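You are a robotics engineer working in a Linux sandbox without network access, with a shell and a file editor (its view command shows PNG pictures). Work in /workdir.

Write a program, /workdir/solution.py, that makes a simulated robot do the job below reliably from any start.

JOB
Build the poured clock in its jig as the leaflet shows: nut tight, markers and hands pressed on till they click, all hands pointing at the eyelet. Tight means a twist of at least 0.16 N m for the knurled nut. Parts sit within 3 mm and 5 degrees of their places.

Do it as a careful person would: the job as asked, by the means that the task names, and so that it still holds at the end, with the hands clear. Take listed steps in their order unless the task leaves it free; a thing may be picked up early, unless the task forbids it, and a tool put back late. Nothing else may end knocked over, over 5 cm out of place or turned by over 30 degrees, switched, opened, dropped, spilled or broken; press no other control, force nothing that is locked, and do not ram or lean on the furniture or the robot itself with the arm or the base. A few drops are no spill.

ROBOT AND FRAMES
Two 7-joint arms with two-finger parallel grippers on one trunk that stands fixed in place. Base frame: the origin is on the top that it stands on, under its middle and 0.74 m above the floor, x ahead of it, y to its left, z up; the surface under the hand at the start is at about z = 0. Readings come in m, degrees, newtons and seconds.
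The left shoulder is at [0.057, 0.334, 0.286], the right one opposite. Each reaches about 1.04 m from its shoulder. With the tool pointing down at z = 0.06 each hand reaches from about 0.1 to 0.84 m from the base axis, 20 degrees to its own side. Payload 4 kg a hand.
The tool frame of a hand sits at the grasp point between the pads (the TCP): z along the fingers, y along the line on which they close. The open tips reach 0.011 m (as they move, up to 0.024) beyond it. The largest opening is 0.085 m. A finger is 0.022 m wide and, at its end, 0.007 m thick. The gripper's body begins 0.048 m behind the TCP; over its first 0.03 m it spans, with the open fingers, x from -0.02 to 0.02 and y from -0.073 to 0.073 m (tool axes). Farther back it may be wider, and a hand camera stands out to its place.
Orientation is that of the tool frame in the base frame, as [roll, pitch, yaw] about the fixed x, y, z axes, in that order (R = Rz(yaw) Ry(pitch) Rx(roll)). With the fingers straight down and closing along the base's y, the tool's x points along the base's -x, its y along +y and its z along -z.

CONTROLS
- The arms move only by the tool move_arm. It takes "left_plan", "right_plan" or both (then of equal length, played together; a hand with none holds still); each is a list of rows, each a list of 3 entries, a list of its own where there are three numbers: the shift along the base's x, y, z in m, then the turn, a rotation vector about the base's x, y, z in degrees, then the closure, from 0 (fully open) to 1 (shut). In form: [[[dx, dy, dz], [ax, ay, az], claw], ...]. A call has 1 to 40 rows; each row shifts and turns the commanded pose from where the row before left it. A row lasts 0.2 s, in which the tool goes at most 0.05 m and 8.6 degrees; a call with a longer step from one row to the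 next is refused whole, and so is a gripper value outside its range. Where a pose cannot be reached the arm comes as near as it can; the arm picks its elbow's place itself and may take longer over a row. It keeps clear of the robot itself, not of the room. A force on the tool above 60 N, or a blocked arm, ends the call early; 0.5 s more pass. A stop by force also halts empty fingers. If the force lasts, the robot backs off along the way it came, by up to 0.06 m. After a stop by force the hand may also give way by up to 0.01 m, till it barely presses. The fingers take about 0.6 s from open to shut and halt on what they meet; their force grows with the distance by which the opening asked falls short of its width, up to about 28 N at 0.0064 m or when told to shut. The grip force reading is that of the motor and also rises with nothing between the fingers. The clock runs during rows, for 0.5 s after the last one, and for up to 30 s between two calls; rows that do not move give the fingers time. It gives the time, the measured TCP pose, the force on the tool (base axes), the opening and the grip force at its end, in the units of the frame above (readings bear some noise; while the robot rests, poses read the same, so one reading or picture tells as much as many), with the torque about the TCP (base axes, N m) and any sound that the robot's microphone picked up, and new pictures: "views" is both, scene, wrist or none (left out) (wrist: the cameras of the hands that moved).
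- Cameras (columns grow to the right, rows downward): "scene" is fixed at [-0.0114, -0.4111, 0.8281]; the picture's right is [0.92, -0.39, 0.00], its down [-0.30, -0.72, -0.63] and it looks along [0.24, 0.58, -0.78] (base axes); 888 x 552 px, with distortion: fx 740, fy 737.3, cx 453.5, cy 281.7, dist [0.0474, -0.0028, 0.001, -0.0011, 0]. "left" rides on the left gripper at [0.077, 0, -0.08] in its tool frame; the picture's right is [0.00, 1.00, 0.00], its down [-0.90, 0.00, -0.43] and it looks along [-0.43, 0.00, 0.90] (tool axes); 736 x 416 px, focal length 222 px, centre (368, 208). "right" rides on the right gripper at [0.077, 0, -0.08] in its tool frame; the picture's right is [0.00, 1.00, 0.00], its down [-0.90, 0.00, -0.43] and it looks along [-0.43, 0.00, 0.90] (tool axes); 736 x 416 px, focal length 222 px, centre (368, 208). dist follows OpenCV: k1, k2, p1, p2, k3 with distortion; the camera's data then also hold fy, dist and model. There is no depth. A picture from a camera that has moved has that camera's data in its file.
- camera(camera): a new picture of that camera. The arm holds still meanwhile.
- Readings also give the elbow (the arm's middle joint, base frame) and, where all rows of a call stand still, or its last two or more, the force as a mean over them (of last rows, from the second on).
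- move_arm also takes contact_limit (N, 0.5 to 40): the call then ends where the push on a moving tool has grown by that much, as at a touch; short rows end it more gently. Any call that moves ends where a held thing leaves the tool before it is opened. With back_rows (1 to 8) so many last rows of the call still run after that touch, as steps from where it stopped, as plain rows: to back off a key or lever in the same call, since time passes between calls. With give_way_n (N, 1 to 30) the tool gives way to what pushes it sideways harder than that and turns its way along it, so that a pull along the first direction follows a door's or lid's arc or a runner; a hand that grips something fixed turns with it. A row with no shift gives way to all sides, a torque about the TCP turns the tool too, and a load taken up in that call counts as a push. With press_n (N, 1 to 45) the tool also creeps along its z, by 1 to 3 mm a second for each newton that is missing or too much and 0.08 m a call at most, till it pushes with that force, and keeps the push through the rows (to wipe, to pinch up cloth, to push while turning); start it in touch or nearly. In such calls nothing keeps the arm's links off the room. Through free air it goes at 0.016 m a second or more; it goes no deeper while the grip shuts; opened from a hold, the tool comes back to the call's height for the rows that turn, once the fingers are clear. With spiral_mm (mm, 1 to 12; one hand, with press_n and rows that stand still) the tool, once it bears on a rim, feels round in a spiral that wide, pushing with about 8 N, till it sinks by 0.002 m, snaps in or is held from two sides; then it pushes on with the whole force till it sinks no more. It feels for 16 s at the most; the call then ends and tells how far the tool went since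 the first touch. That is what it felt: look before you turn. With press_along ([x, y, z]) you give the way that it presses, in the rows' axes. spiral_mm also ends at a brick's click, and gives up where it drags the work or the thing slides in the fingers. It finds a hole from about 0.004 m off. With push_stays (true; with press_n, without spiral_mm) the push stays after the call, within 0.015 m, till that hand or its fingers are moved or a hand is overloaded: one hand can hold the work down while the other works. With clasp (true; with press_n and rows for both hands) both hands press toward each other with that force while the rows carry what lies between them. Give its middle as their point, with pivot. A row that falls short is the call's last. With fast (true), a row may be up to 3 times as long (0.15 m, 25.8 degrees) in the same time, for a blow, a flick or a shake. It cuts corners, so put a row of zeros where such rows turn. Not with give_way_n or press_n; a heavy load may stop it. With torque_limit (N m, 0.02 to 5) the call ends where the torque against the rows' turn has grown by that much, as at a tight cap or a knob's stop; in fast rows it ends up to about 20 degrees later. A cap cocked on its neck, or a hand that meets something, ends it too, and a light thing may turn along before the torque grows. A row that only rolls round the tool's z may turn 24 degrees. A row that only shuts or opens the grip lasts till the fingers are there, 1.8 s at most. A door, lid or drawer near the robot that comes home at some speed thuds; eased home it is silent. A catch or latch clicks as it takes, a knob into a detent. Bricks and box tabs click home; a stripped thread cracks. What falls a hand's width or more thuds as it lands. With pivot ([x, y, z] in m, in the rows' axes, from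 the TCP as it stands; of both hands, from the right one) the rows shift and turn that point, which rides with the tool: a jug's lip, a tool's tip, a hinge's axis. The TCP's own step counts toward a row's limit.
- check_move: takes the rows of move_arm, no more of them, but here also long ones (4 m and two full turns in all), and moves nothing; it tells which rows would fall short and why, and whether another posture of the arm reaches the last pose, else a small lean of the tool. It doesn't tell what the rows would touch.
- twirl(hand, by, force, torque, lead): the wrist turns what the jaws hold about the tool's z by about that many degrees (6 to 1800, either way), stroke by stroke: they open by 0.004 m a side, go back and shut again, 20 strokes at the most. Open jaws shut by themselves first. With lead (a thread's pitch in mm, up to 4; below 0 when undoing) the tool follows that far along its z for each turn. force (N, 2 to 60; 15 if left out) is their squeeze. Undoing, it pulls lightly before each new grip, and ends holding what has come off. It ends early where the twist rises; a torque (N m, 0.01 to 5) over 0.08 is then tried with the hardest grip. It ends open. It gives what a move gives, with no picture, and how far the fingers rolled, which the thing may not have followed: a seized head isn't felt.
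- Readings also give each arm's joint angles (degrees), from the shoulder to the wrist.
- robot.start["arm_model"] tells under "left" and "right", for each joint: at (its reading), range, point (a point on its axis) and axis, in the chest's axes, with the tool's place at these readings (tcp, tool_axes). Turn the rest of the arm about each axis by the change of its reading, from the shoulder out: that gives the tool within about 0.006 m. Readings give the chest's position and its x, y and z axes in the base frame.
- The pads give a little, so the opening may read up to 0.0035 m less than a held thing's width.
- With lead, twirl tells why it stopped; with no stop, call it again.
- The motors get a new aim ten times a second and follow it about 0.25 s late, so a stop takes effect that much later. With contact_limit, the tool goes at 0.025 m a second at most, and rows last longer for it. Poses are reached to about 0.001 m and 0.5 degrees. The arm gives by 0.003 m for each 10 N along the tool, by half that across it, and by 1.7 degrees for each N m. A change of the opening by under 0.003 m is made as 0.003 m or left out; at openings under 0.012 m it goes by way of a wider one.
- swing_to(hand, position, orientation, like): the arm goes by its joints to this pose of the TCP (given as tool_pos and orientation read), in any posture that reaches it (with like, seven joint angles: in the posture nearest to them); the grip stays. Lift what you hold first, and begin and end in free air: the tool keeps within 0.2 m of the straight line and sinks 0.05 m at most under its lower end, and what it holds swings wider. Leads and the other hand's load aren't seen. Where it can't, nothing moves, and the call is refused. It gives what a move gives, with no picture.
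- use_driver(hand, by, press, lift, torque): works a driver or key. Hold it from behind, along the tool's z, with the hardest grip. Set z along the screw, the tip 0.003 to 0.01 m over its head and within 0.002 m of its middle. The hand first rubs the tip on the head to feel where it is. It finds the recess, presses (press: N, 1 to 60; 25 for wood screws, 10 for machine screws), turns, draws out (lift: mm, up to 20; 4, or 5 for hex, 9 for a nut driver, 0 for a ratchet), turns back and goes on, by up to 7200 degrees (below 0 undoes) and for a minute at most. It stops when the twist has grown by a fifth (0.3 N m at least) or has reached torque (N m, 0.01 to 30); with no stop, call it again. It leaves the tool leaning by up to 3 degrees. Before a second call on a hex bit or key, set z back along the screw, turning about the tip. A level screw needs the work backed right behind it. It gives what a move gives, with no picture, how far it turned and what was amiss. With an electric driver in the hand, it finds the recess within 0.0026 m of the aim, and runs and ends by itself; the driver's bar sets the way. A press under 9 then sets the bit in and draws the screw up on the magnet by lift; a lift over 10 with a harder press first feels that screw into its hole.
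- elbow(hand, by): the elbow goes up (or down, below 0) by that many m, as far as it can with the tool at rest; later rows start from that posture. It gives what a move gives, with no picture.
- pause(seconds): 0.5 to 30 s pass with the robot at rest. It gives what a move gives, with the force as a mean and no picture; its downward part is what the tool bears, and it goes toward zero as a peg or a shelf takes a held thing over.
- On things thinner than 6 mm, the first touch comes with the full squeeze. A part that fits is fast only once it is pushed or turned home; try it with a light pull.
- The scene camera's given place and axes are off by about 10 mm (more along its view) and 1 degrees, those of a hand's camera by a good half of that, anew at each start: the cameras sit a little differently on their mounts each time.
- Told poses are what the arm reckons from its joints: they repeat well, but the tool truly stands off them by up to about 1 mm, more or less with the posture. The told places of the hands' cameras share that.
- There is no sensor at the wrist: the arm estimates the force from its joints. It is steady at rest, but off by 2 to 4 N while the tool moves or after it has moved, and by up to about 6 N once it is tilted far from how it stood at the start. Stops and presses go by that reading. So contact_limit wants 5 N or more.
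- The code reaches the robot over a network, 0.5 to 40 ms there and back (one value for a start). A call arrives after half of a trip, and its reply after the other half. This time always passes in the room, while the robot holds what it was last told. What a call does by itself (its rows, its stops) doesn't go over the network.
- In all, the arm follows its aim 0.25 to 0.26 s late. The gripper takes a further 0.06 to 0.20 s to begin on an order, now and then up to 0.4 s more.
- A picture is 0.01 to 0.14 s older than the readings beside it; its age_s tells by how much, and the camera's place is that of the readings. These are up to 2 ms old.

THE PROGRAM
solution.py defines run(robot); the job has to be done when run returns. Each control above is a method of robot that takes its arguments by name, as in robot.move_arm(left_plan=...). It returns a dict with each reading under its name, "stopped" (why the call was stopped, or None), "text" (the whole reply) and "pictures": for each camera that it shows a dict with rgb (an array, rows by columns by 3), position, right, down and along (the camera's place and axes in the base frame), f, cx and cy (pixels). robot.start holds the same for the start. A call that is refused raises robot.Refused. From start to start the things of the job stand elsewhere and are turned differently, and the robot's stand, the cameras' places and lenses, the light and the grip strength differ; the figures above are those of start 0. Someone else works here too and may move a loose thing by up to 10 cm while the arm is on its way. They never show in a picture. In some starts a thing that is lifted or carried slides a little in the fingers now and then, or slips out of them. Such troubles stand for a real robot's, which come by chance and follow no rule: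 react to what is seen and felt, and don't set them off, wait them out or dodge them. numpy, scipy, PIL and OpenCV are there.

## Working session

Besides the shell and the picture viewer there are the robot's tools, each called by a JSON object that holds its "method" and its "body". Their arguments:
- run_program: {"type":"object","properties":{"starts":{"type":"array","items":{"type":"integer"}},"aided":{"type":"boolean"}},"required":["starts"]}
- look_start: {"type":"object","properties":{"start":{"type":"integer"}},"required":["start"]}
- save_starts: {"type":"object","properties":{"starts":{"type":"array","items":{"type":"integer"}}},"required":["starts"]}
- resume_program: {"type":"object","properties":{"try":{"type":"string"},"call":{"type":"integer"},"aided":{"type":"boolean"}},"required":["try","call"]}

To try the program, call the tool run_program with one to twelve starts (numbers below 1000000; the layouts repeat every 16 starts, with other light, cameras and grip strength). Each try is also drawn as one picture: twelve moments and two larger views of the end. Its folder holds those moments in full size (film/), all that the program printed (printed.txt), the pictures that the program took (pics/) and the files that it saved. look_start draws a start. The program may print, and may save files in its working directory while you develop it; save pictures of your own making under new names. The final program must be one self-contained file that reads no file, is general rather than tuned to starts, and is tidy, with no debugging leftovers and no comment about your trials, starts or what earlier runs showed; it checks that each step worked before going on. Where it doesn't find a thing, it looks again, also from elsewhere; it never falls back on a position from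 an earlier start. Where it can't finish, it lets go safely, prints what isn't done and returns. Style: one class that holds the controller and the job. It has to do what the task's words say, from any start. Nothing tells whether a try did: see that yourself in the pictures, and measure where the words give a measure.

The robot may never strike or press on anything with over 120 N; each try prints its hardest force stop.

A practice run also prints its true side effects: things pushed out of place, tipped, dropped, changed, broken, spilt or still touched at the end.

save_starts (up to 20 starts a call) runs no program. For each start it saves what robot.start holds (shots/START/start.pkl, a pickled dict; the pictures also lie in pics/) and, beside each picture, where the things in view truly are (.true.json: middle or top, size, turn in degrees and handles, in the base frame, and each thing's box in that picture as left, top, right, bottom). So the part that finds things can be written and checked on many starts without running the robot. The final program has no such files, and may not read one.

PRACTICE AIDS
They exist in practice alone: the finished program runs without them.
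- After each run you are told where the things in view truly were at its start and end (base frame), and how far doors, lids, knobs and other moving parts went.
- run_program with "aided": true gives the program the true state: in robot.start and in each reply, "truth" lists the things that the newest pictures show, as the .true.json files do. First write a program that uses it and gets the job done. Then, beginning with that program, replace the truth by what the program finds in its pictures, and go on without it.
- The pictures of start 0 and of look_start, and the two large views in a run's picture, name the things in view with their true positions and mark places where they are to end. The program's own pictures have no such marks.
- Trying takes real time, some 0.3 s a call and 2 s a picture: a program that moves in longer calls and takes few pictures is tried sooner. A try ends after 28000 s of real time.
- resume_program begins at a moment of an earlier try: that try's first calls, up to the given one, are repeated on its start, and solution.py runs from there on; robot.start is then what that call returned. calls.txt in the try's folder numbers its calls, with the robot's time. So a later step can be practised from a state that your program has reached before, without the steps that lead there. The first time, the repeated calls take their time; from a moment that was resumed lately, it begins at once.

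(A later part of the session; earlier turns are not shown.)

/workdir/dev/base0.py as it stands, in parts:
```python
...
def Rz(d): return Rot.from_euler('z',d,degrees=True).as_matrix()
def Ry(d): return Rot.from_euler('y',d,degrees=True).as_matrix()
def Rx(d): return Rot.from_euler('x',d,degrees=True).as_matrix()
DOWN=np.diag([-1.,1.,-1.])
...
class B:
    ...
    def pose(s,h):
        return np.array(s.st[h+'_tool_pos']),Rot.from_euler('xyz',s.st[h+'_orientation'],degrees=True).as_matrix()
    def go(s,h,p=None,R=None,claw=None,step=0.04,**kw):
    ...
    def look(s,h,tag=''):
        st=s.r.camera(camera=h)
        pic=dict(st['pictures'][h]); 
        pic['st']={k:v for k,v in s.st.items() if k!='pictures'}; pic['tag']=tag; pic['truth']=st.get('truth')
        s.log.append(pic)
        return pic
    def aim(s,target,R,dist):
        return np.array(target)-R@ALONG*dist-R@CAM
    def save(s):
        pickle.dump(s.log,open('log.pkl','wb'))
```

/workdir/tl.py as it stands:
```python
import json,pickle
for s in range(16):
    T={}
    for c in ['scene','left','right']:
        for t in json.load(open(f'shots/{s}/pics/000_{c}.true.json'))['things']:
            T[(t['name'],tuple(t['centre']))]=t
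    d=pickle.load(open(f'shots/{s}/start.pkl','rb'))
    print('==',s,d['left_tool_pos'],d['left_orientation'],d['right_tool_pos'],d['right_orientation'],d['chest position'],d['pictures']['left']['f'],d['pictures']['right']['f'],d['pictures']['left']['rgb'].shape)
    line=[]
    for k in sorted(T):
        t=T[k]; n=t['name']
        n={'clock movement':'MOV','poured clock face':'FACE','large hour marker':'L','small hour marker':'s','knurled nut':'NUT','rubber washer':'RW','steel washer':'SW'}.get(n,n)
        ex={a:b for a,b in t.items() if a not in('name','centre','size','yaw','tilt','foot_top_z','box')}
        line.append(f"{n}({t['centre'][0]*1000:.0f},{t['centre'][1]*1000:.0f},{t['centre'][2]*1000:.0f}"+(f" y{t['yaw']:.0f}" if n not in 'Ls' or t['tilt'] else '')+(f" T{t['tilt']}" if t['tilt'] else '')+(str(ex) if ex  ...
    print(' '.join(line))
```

View /workdir/v/a.png

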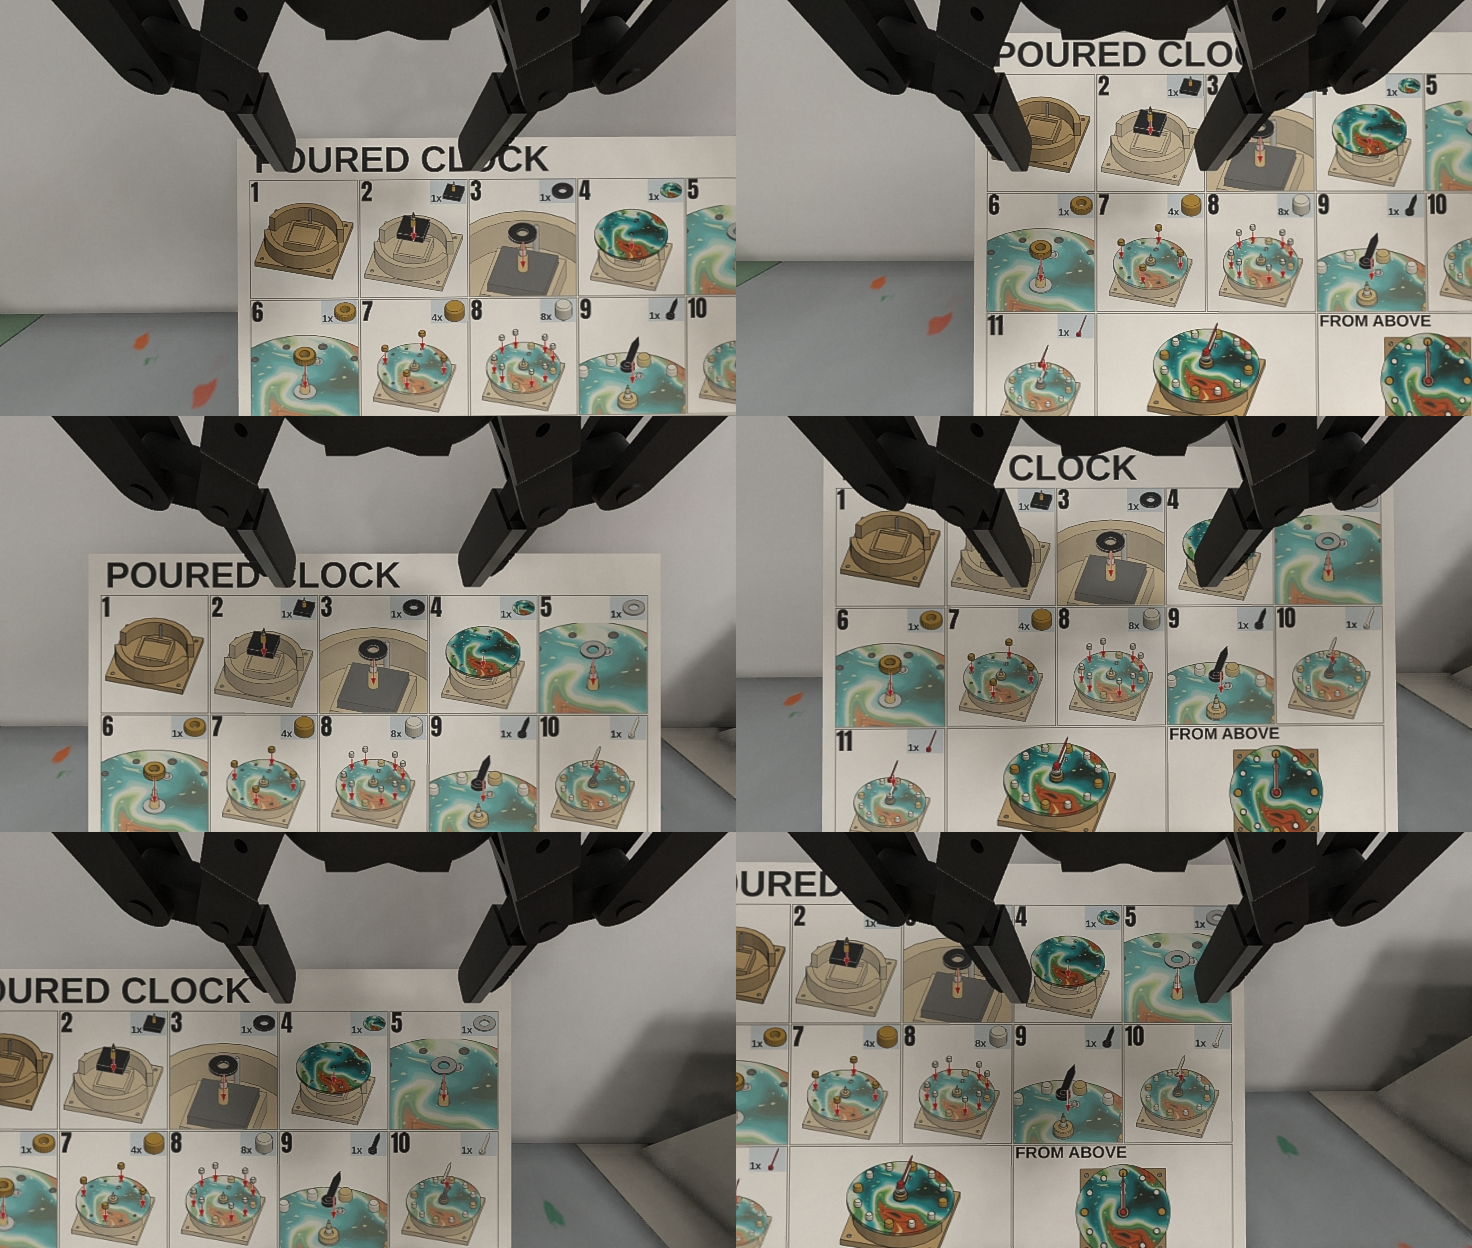

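```bash
cd /workdir; cat > dev/e2.py <<'E'
def run(robot):
    b=B(robot)
    def views(h,t,tag,L):
        for yaw,pitch,d in L:
            R=Rz(yaw)@Ry(pitch)@DOWN
            b.go(h,b.aim(t,R,d),R); b.look(h,tag)
    b.go('right',[0.35,-0.35,0.33])
    views('left',[0.47,0.23,0.04],'mov',[(0,0,0.2),(0,-30,0.16),(-50,-30,0.16),(0,15,0.16)])
    views('left',[0.47,0.10,0.02],'hands',[(0,15,0.15),(0,0,0.16),(-60,-20,0.17),(-85,-30,0.17)])
    views('left',[0.33,0.10,0.04],'jig',[(-85,-20,0.2),(-45,-10,0.2),(0,0,0.2),(0,25,0.17)])
    views('left',[0.26,0.285,0.05],'face',[(0,25,0.17),(0,0,0.2),(-60,0,0.2)])
    b.go('left',[0.35,0.3,0.3],DOWN)
    views('right',[0.41,-0.113,0.02],'wash',[(0,25,0.14),(0,0,0.15),(0,-30,0.16),(70,-30,0.18)])
    views('right',[0.30,-0.081,0.02],'tray',[(70,-30,0.18),(0,0,0.15),(0,25,0.14)])
    views('right',[0.18,0.0,0.01],'mark',[(70,0,0.15),(70,-30,0.16)])
    b.save()
E
cat dev/base0.py dev/e2.py > solution.py
```

```text
(no output)
```

{"method": "run_program", "body": {"starts": [0]}}

```text
start 0: the program ran to its end; ended at 53 s after 50 calls; force stops 0; side effects: none; picture: runs/004_start0/film.png
truly, at the start (base frame, m): clock movement middle [0.476, 0.229, 0.027], turned 13.0 degrees; poured clock face middle [0.26, 0.285, 0.048], turned -99.0 degrees; rubber washer middle [0.43, -0.066, 0.018], turned -113.0 degrees; steel washer middle [0.409, -0.113, 0.017], turned -113.0 degrees; large hour marker middle [0.147, 0.091, 0.008], turned 172.0 degrees; small hour marker middle [0.28, -0.081, 0.016], turned -90.0 degrees; small hour marker middle [0.191, -0.129, 0.008], turned -71.0 degrees; large hour marker middle [0.182, 0.0, 0.008], turned 153.0 degrees; small hour marker middle [0.359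, -0.009, 0.008], turned 158.0 degrees; small hour marker middle [0.242, -0.081, 0.016], turned -90.0 degrees; large hour marker middle [0.092, -0.01, 0.008], turned -142.0 degrees; small hour marker middle [0.318, -0.157, 0.016], turned -90.0 degrees; small hour marker middle [0.145, 0.001, 0.008], turned 3.0 degrees; large hour marker middle [0.318, -0.081, 0.016], turned -90.0 degrees; small hour marker middle [0.121, -0.09, 0.008], turned -78.0 degrees; knurled nut middle [0.388, -0.161, 0.02], turned -113.0 degrees
truly, at the end (base frame, m): clock movement middle [0.476, 0.229, 0.027], turned 13.0 degrees; poured clock face middle [0.26, 0.285, 0.048], turned -99.0 degrees; rubber washer middle [0.43, -0.066, 0.018], turned -113.0 degrees; large hour marker middle [0.147, 0.091, 0.008], turned 172.0 degrees; small hour marker middle [0.28, -0.081, 0.016], turned -90.0 degrees; small hour marker middle [0.191, -0.129, 0.008], turned -71.0 degrees; large hour marker middle [0.182, 0.0, 0.008], turned 153.0 degrees; small hour marker middle [0.359, -0.009, 0.008], turned 158.0 degrees; small hour marker middle [0.242, -0.081, 0.016], turned -90.0 degrees; large hour marker middle [0.092, -0.01, 0.008], turned -142.0 degrees; small hour marker middle [0.145, 0.001, 0.008], turned 3.0 degrees; large hour marker middle [0.318, -0.081, 0.016], turned -90.0 degrees; small hour marker middle [0.121, -0.09, 0.008], turned -78.0 degrees; hour hand middle [0.458, 0.149, 0.017], turned -89.0 degrees; minute hand middle [0.468, 0.103, 0.017], turned -89.0 degrees; second hand middle [0.473, 0.057, 0.018], turned -89.0 degrees
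.0851 [0.4, -0.8, 2.0] 17.2
go left [0.3263 0.1425 0.1316] err [-0.4787  0.5654 -0.6797] 0.38 None [-4.0, 17.0, -25.8, 134.0, 152.5, -23.9, 89.0] 0.0851 [0.7, -0.9, 1.8] 18.6
go left [0.3115 0.1185 0.1376] err [ 0.2878 -0.9878 -0.1026] 0.14 None [55.0, 12.6, 18.8, 131.9, 167.9, -26.9, 18.4] 0.0851 [0.8, -0.5, 1.0] 20.4
go left [0.3212 0.1    0.1407] err [-0.1  -0.7  -0.26] 0.22 None [65.5, 20.6, 31.2, 119.6, 164.6, -43.8, -24.9] 0.0851 [1.1, 0.1, 0.2] 22.1
go left [0.3648 0.1    0.1049] err [-0.3769  1.4    -0.4489] 0.47 None [42.5, 41.4, 23.9, 96.0, 154.1, -72.1, -6.6] 0.0851 [1.5, -1.1, 2.7] 23.4
go left [0.2948 0.285  0.1149] err [ 0.0231 -0.7     1.1511] 0.2 None [29.2, 29.5, 30.3, 119.8, 163.8, -60.8, 12.1] 0.0851 [0.6, -0.8, 2.1] 25.1
go left [0.2512 0.285  0.1507] err [ 0.4   0.6  -0.26] 0.22 None [90.5, 33.2, 111.9, 143.1, 142.7, -56.7, 47.8] 0.0851 [2.1, -1.7, 2.1] 28.2
go left [0.2556 0.2926 0.1507] err [ 0.1    0.079 -0.86 ] 0.2 None [98.5, 14.5, 104.4, 142.9, 159.1, -42.6, 82.1] 0.0851 [0.2, -0.9, 1.7] 30.4
go left [0.35 0.3  0.3 ] err [-0.1 -0.9  0.3] 0.32 None [82.9, 31.0, 114.3, 110.2, 152.0, -84.7, 37.8] 0.0851 [0.1, -0.5, 0.1] 32.6
go right [ 0.445  -0.113   0.0549] err [ 0.1115 -0.9     0.3503] 0.1 None [-6.0, 68.5, -62.2, 80.1, 39.6, 81.0, 122.6] 0.0851 [0.2, -1.0, 0.1] 35.8
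go right [ 0.4227 -0.113   0.0755] err [ 0.05   1.1   -1.595] 0.24 None [-6.0, 51.5, -61.0, 107.6, 55.0, 56.9, 99.5] 0.0851 [-1.0, 0.7, 0.0] 37.9
go right [ 0.385  -0.113   0.0801] err [0.124  0.3    0.9371] 0.4 None [18.3, 38.5, -46.1, 136.8, 99.0, 50.7, 34.8] 0.0851 [-2.5, 1.5, 0.6] 39.7
go right [ 0.3958 -0.152   0.0914] err [-0.5104 -1.2145 -0.6185] 0.17 None [-26.9, 36.4, -45.4, 134.7, 159.3, -2.6, 81.5] 0.0851 [0.1, 0.3, 2.4] 42.0
go right [ 0.2858 -0.12    0.0914] err [ 45.4896 -12.8145   0.5815] 0.28 None [-26.2, 37.0, -55.3, 145.1, 142.1, 10.7, 90.8] 0.0851 [-0.3, 0.0, 1.8] 43.1
go right [ 0.3126 -0.081   0.0755] err [-1.35   0.5   -1.195] 0.2 None [82.9, 37.4, 54.7, 123.5, 133.4, -43.0, 2.9] 0.0851 [0.3, -0.4, 0.8] 46.5
go right [ 0.335  -0.081   0.0549] err [ 1.4115 -0.2     0.5503] 0.28 None [58.7, 50.8, 44.6, 101.2, 136.8, -73.2, 6.7] 0.0851 [-0.7, 0.9, 0.3] 47.8
go right [0.1843 0.0119 0.0655] err [-1.0266  0.2129  0.105 ] 0.1 None [94.7, 33.0, 34.0, 121.8, 147.2, -34.4, 32.9] 0.0851 [-0.4, -0.7, 0.2] 50.4
go right [ 0.1714 -0.0235  0.0701] err [ 3.6587 10.3149 -1.5629] 9.1 None [42.1, 30.2, -36.7, 145.0, 122.6, 21.5, 57.3] 0.0851 [-1.0, 0.8, 0.8] 52.8
```

```bash
cd /workdir; cat > dev/sheet.py <<'E'
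import sys,pickle,cv2,numpy as np
def sheet(ims,cols,out):
    h,w=ims[0].shape[:2]
    while len(ims)%cols: ims.append(np.zeros_like(ims[0]))
    cv2.imwrite(out,np.vstack([np.hstack(ims[i:i+cols]) for i in range(0,len(ims),cols)]))
def crop(rgb,c,w,h,z,label=''):
    M=np.array([[z,0,w*z/2-c[0]*z],[0,z,h*z/2-c[1]*z]],float)
    im=cv2.warpAffine(np.ascontiguousarray(rgb[:,:,::-1]),M,(int(w*z),int(h*z)),flags=cv2.INTER_CUBIC)
    cv2.putText(im,str(label),(5,18),0,0.6,(0,0,255),2)
    return im
if __name__=='__main__':
    L=pickle.load(open(sys.argv[1]+'/log.pkl','rb'))
    idx=eval(sys.argv[2]); w,h,z,cols=[float(x) for x in sys.argv[3].split(',')]
    c=eval(sys.argv[4]) if len(sys.argv)>4 else (368,208)
    sheet([crop(L[i]['rgb'],c,w,h,z,f"{i} {L[i]['tag']}") for i in idx],int(cols),'v/a.png')
E
python3 dev/sheet.py runs/004_start0 "range(8)" 240,200,2,4 "(368,195)"; cp v/a.png v/b.png; python3 dev/sheet.py runs/004_start0 "range(8,14)" 340,300,1.7,3 "(368,195)"
```

```text
(no output)
```

View /workdir/v/b.png

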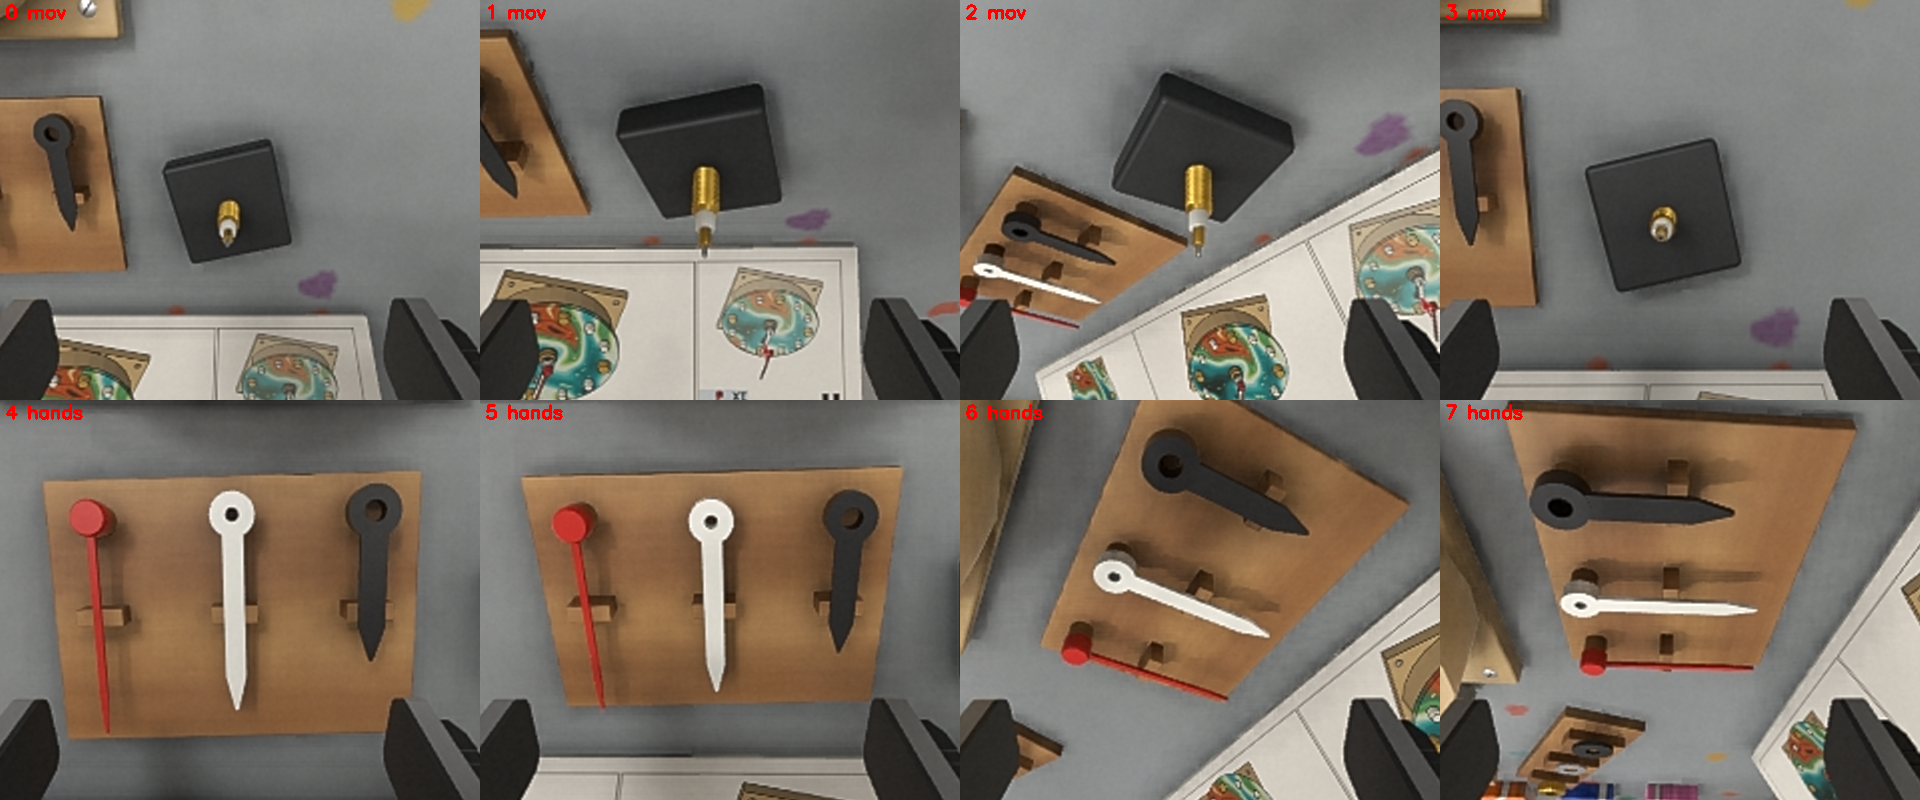

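View /workdir/v/a.png

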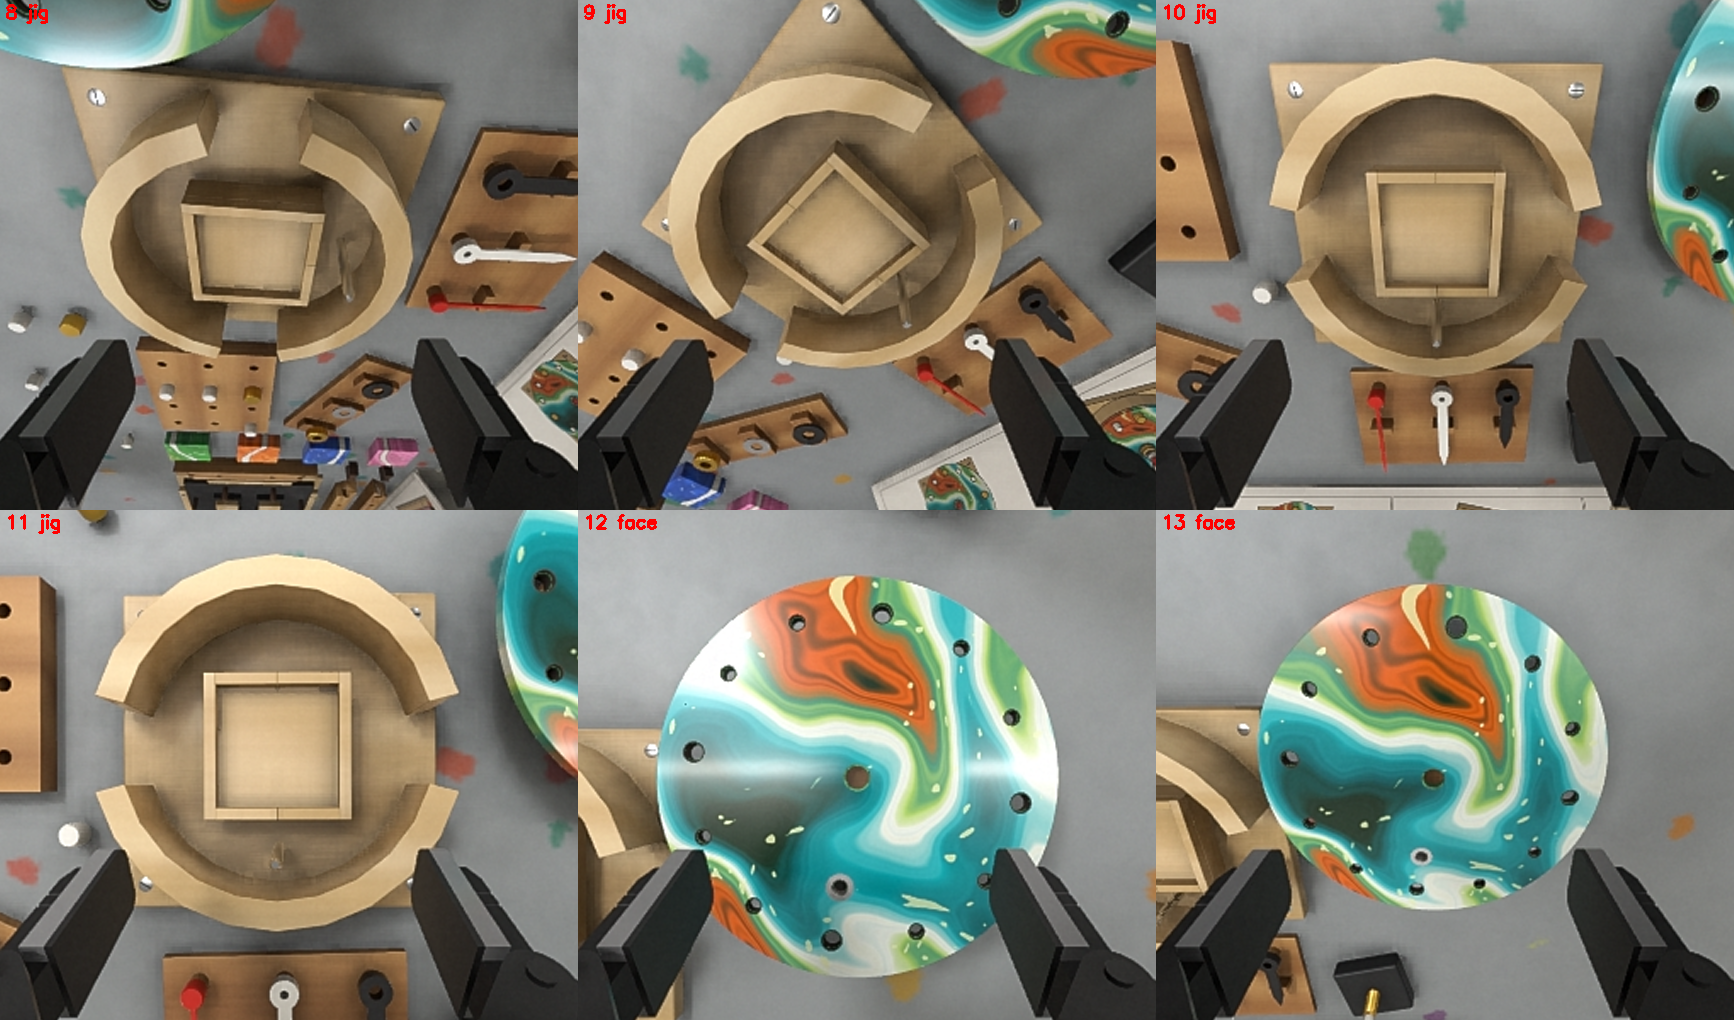

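```bash
cd /workdir; python3 dev/sheet.py runs/004_start0 "[15,16,17,18,20,21,22,23]" 190,150,2.5,4 "(368,200)"; ls -la --time-style=full-iso runs/004_start0/pics | sed -n '4p;$p'; ls -la --time-style=full-iso runs/004_start0
```

```text
-rw-r--r-- 1 agent agent    195 1970-01-01 00:00:00.000000000 +0000 000_left.json
-rw-r--r-- 1 agent agent 418459 1970-01-01 00:00:00.000000000 +0000 058_right.png
total 23080
drwxr-xr-x 4 agent agent     4096 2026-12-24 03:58:23.668640638 +0000 .
drwxr-xr-x 5 agent agent     4096 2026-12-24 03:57:34.416642849 +0000 ..
-rw-r--r-- 1 agent agent      886 1970-01-01 00:00:00.000000000 +0000 calls.txt
drwxr-xr-x 2 agent agent     4096 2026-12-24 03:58:23.652640638 +0000 film
-rw-r--r-- 1 agent agent  1500975 1970-01-01 00:00:00.000000000 +0000 film.png
-rw-r--r-- 1 agent agent 22098407 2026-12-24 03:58:16.760640948 +0000 log.pkl
drwxr-xr-x 2 agent agent     4096 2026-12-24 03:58:16.712923222 +0000 pics
-rw-r--r-- 1 agent agent     3758 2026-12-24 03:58:16.050532741 +0000 printed.txt
-rw-r--r-- 1 agent agent     2654 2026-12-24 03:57:34.424631349 +0000 solution.py
```

View /workdir/v/a.png

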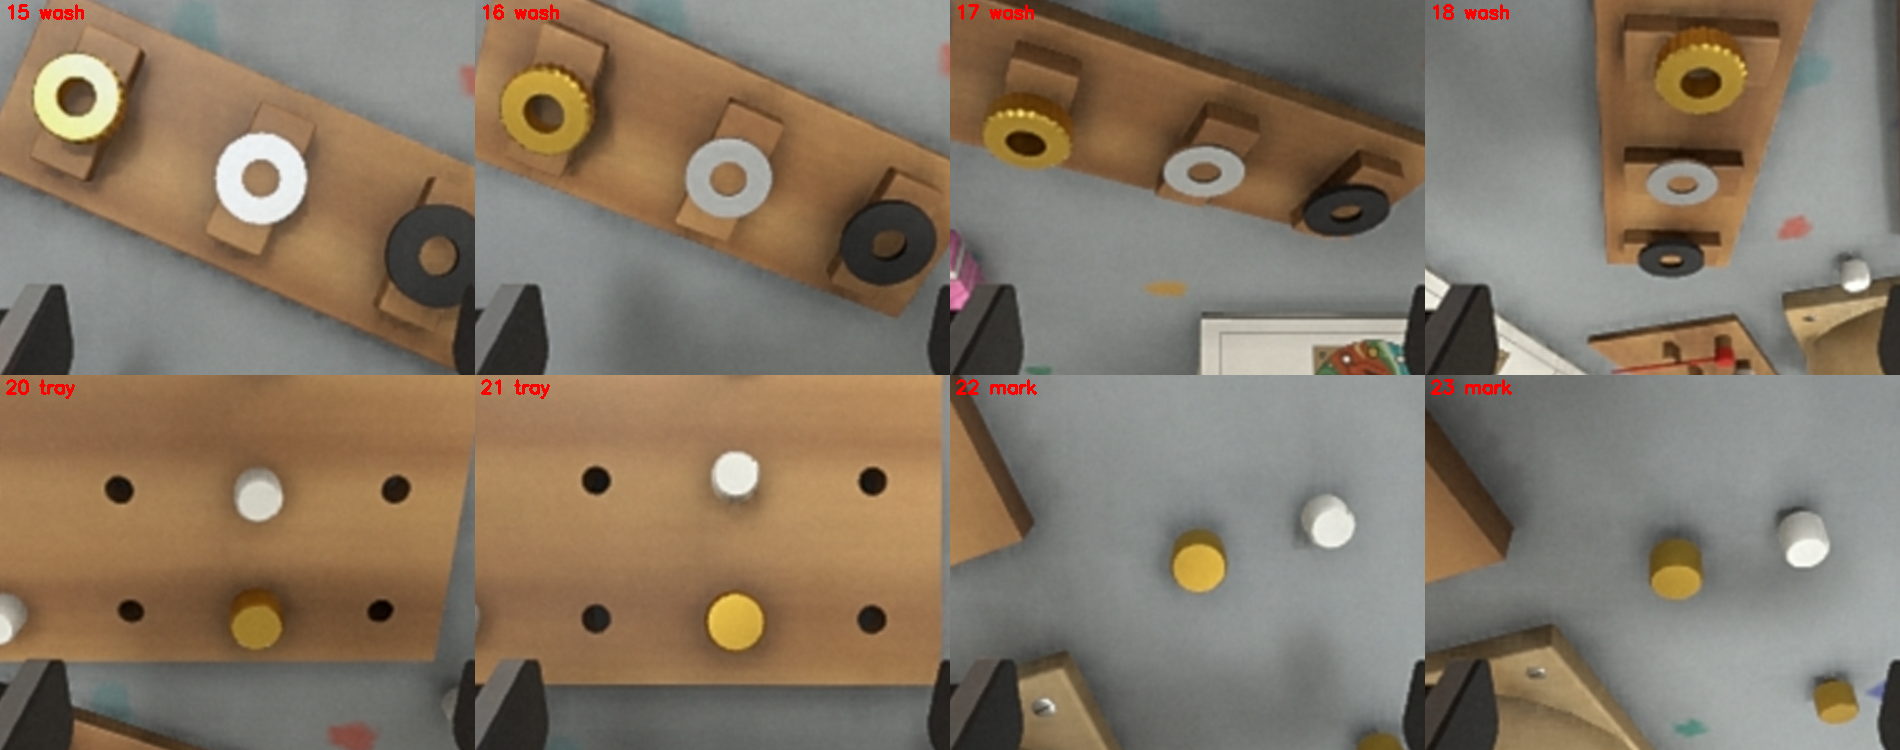

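```bash
cd /workdir
cat > dev/e3.py <<'E'
def run(robot):
    b=B(robot)
    def raw(h,d,n=1,**kw):
        p0=b.pose(h)[0]
        b.st=robot.move_arm(**{h+'_plan':[[list(d),[0,0,0],b.claw[h]]]*n},**kw)
        print('raw',np.array(d)*1000*n,(b.pose(h)[0]-p0)*1000,b.st[h+'_tool_pos'],b.st[h+'_orientation'],b.st[h+'_ft_force'])
    for d in [(0,0,0),(0.02,0,0),(0,0,0),(0,0,0),(-0.0005,0,0),(-0.0005,0,0),(-0.0005,0,0),(-0.0005,0,0),(0.0005,0,0),(0.0005,0,0),(0.0005,0,0),(0,0.0005,0),(0,0.0005,0),(0,0.0005,0),(0,-0.0005,0),(0,-0.0005,0),(0,-0.0005,0),(0,0,-0.0005),(0,0,-0.0005),(0,0,-0.0005),(0,0,0.0005),(0,0,0.0005)]: raw('left',d)
    def views(h,t,tag,L):
        for yaw,pitch,roll,d in L:
            R=Rz(yaw)@Ry(pitch)@Rx(roll)@DOWN
            b.go(h,b.aim(t,R,d),R); b.look(h,tag)
    def fingers(h,p,R):
        b.go(h,p,R)
        for c in (0,0.2,0.4,0.6,0.7,0.8,0.86,1.0,0):
            b.go(h,claw=c); b.st=robot.pause(seconds=0.5); b.look(h,'fing')
    b.go('right',[0.35,-0.35,0.33])
    L=[(0,0,0,0.3),(0,0,0,0.2),(-45,0,0,0.2),(-90,0,0,0.2),(-130,0,0,0.2),(-45,20,0,0.22),(0,20,0,0.22),(0,0,20,0.22),(0,0,-20,0.22),(0,-20,0,0.22),(45,0,0,0.2),(75,0,0,0.2)]
    views('left',[0.33,0.10,0.04],'cal',L)
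    fingers('left',[0.40,0.52,0.1],DOWN)
    b.go('left',[0.35,0.45,0.3],DOWN)
    views('right',[0.33,0.10,0.04],'cal',L[:4]+L[5:])
    fingers('right',[0.17,-0.03,0.1],Rz(90)@DOWN)
    b.save()
E
cat dev/base0.py dev/e3.py > solution.py
```

```text
(no output)
```

{"method": "run_program", "body": {"starts": [0]}}

```text
start 0: the program ran to its end; ended at 101 s after 126 calls; force stops 0; side effects: none; picture: runs/005_start0/film.png
truly, at the start (base frame, m): clock movement middle [0.476, 0.229, 0.027], turned 13.0 degrees; poured clock face middle [0.26, 0.285, 0.048], turned -99.0 degrees; rubber washer middle [0.43, -0.066, 0.018], turned -113.0 degrees; steel washer middle [0.409, -0.113, 0.017], turned -113.0 degrees; large hour marker middle [0.147, 0.091, 0.008], turned 172.0 degrees; small hour marker middle [0.28, -0.081, 0.016], turned -90.0 degrees; small hour marker middle [0.191, -0.129, 0.008], turned -71.0 degrees; large hour marker middle [0.182, 0.0, 0.008], turned 153.0 degrees; small hour marker middle [0.359, -0.009, 0.008], turned 158.0 degrees; small hour marker middle [0.242, -0.081, 0.016], turned -90.0 degrees; large hour marker middle [0.092, -0.01, 0.008], turned -142.0 degrees; small hour marker middle [0.318, -0.157, 0.016], turned -90.0 degrees; small hour marker middle [0.145, 0.001, 0.008], turned 3.0 degrees; large hour marker middle [0.318, -0.081, 0.016], turned -90.0 degrees; small hour marker middle [0.121, -0.09, 0.008], turned -78.0 degrees; knurled nut middle [0.388, -0.161, 0.02], turned -113.0 degrees
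truly, at the end (base frame, m): clock movement middle [0.476, 0.229, 0.027], turned 13.0 degrees; poured clock face middle [0.26, 0.285, 0.048], turned -99.0 degrees; rubber washer middle [0.43, -0.066, 0.018], turned -113.0 degrees; steel washer middle [0.409, -0.113, 0.017], turned -113.0 degrees; large hour marker middle [0.147, 0.091, 0.008], turned 172.0 degrees; small hour marker middle [0.28, -0.081, 0.016], turned -90.0 degrees; small hour marker middle [0.191, -0.129, 0.008], turned -71.0 degrees; large hour marker middle [0.182, 0.0, 0.008], turned 153.0 degrees; small hour marker middle [0.359, -0.009, 0.008], turned 158.0 degrees; small hour marker middle [0.242, -0.081, 0.016], turned -90.0 degrees; large hour marker middle [0.092, -0.01, 0.008], turned -142.0 degrees; small hour marker middle [0.318, -0.157, 0.016], turned -90.0 degrees; small hour marker middle [0.145, 0.001, 0.008], turned 3.0 degrees; large hour marker middle [0.318, -0.081, 0.016], turned -90.0 degrees; small hour marker middle [0.121, -0.09, 0.008], turned -78.0 degrees; knurled nut middle [0.388, -0.161, 0.02], turned -113.0 degrees
   0.64] 0.28 None [39.8, 41.2, -32.0, 85.4, 23.8, 60.4, 12.9] 0.0851 [0.1, -0.3, 0.0] 70.0
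go right [0.3472 0.0828 0.1575] err [-0.0649 -0.0351 -0.1103] 0.5 None [11.1, 48.2, -57.5, 90.2, 23.5, 56.2, 66.4] 0.0851 [-0.5, -0.1, 0.2] 71.9
go right [0.3543 0.1    0.1575] err [ 0.7252 -0.2    -0.6103] 0.22 None [21.7, 60.5, -62.7, 67.1, 32.0, 84.7, 104.7] 0.0851 [0.0, -1.0, 0.0] 73.7
go right [0.3126 0.0594 0.1516] err [-0.82    0.4067  0.9341] 0.36 None [3.9, 44.1, -70.7, 112.5, 52.8, 41.2, 80.2] 0.0851 [0.7, 1.4, 0.6] 75.0
go right [0.3126 0.1406 0.1516] err [ 0.38   -0.5067 -1.0659] 0.49 None [47.6, 61.7, -52.4, 55.1, 45.1, 100.5, 91.0] 0.0851 [-0.2, 0.0, -0.5] 76.7
go right [0.2731 0.1    0.1456] err [-0.3615  0.5     0.1784] 0.44 None [43.2, 42.2, -53.2, 100.9, 60.1, 67.0, 58.7] 0.0851 [-2.2, 0.8, 0.2] 78.1
go right [0.3238 0.0938 0.1407] err [-0.2775 -0.1775  0.44  ] 0.61 None [22.6, 55.1, -69.5, 88.5, 52.7, 73.7, 125.9] 0.0851 [-0.6, 0.0, 0.5] 80.0
go right [0.3277 0.0915 0.1407] err [ 0.9776 -0.3999 -0.16  ] 0.32 None [21.2, 59.0, -75.5, 88.5, 58.2, 78.5, 152.6] 0.0851 [-0.6, -0.1, 0.1] 81.4
go right [ 0.17 -0.03  0.1 ] err [ 0.2 -0.6  0.1] 0.61 None [20.6, 52.1, -80.7, 125.5, 61.7, 63.0, 134.0] 0.0851 [-1.1, -0.1, 0.1] 83.1
go right [ 0.1702 -0.0306  0.1001] err [-0.2  0.4 -0.4] 0.33 None [20.6, 52.3, -80.7, 125.2, 61.6, 63.1, 134.2] 0.0851 [-0.8, -0.3, 1.0] 83.8
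go right [ 0.1701 -0.0301  0.0997] err [-0.1  0.   0. ] 0.0 None [20.6, 52.3, -80.7, 125.2, 61.6, 63.1, 134.2] 0.0681 [-0.9, -0.2, 0.8] 85.8
go right [ 0.1701 -0.0301  0.0997] err [-0.1  0.   0. ] 0.0 None [20.6, 52.3, -80.7, 125.2, 61.6, 63.1, 134.2] 0.0511 [-0.9, -0.3, 0.8] 87.7
go right [ 0.17   -0.0301  0.0997] err [0. 0. 0.] 0.0 None [20.6, 52.3, -80.7, 125.2, 61.6, 63.1, 134.2] 0.034 [-0.9, -0.5, 0.7] 89.6
go right [ 0.1701 -0.0301  0.0997] err [-0.1  0.  -0.1] 0.0 None [20.6, 52.3, -80.7, 125.3, 61.6, 63.1, 134.2] 0.0252 [-0.8, -0.4, 0.8] 91.6
go right [ 0.17   -0.0301  0.0996] err [0. 0. 0.] 0.0 None [20.6, 52.3, -80.7, 125.3, 61.6, 63.0, 134.2] 0.017 [-1.0, -0.3, 0.8] 93.5
go right [ 0.17   -0.0301  0.0996] err [ 0.  -0.1  0. ] 0.0 None [20.6, 52.3, -80.6, 125.3, 61.6, 63.0, 134.2] 0.0118 [-0.7, -0.3, 0.6] 95.5
go right [ 0.17   -0.0302  0.0996] err [0.  0.1 0. ] 0.0 None [20.6, 52.3, -80.6, 125.3, 61.6, 63.0, 134.2] 0.0 [-1.0, -0.3, 0.8] 97.6
go right [ 0.17   -0.0301  0.0996] err [-0.3  0.1 -0.1] 0.0 None [20.6, 52.3, -80.6, 125.3, 61.6, 63.0, 134.2] 0.0851 [-0.8, -0.3, 0.7] 100.2
```

```bash
cd /workdir; head -22 runs/005_start0/printed.txt; python3 dev/sheet.py runs/005_start0 "[12,13,15,17,18,19]" 736,416,0.85,3
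```

```text
raw [0 0 0] [0. 0. 0.] [0.4071, 0.2138, 0.3203] [180.0, 0.0, -179.9] [-0.1, 0.1, 0.0]
raw [20.  0.  0.] [19.8 -0.6  0.6] [0.4269, 0.2132, 0.3209] [180.0, -0.2, -180.0] [0.5, -1.0, 0.3]
raw [0 0 0] [ 0.   0.3 -0.1] [0.4269, 0.2135, 0.3208] [-180.0, 0.0, -179.9] [0.4, -0.8, 0.4]
raw [0 0 0] [-0.1 -0.1  0. ] [0.4268, 0.2134, 0.3208] [-180.0, 0.0, -179.9] [0.3, -0.8, 0.3]
raw [-0.5  0.   0. ] [0.1 0.1 0. ] [0.4269, 0.2135, 0.3208] [-180.0, 0.0, -179.9] [0.4, -0.7, 0.3]
raw [-0.5  0.   0. ] [-1.1  0.7 -0.3] [0.4258, 0.2142, 0.3205] [-180.0, 0.0, -179.9] [0.5, -0.6, 0.8]
raw [-0.5  0.   0. ] [ 0.  -0.1  0. ] [0.4258, 0.2141, 0.3205] [-180.0, 0.0, -179.9] [0.5, -0.7, 0.7]
raw [-0.5  0.   0. ] [-0.6 -0.5 -0.1] [0.4252, 0.2136, 0.3204] [179.9, 0.0, -179.9] [1.1, -1.3, 1.4]
raw [0.5 0.  0. ] [ 0.1 -0.1 -0.1] [0.4253, 0.2135, 0.3203] [-180.0, 0.0, -179.9] [1.0, -1.2, 1.4]
raw [0.5 0.  0. ] [ 1.  -0.6  0. ] [0.4263, 0.2129, 0.3203] [-180.0, 0.0, -179.9] [1.1, -1.3, 1.3]
raw [0.5 0.  0. ] [ 0.   0.1 -0.1] [0.4263, 0.213, 0.3202] [-180.0, 0.0, -179.9] [1.0, -1.2, 1.3]
raw [0.  0.5 0. ] [0.4 1.1 0.2] [0.4267, 0.2141, 0.3204] [-180.0, 0.0, -179.9] [1.1, -1.1, 1.5]
raw [0.  0.5 0. ] [-0.1 -0.1 -0.1] [0.4266, 0.214, 0.3203] [-180.0, 0.0, -179.9] [1.1, -1.1, 1.5]
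raw [0.  0.5 0. ] [ 0.3  1.  -0.3] [0.4269, 0.215, 0.32] [-180.0, 0.0, -179.9] [1.1, -1.6, 1.5]
raw [ 0.  -0.5  0. ] [-0.1 -0.1  0. ] [0.4268, 0.2149, 0.32] [-180.0, 0.0, -179.9] [1.2, -1.7, 1.5]
raw [ 0.  -0.5  0. ] [-0.4 -1.  -0.1] [0.4264, 0.2139, 0.3199] [-180.0, 0.0, -179.9] [1.3, -1.3, 2.0]
raw [ 0.  -0.5  0. ] [0.  0.1 0.1] [0.4264, 0.214, 0.32] [-180.0, 0.0, -179.9] [1.2, -1.3, 2.0]
raw [ 0.   0.  -0.5] [ 0.   0.  -0.1] [0.4264, 0.214, 0.3199] [-180.0, 0.0, -179.9] [1.3, -1.4, 2.0]
raw [ 0.   0.  -0.5] [ 0.1  0.  -0.9] [0.4265, 0.214, 0.319] [179.9, 0.0, -179.9] [1.5, -1.0, 2.1]
raw [ 0.   0.  -0.5] [0.  0.  0.1] [0.4265, 0.214, 0.3191] [-180.0, 0.0, -179.9] [1.4, -1.0, 2.2]
raw [0.  0.  0.5] [0. 0. 0.] [0.4265, 0.214, 0.3191] [-180.0, 0.0, -179.9] [1.4, -1.0, 2.1]
raw [0.  0.  0.5] [ 0.1 -0.1  1.1] [0.4266, 0.2139, 0.3202] [-180.0, 0.0, -179.9] [1.0, -0.9, 2.0]
```

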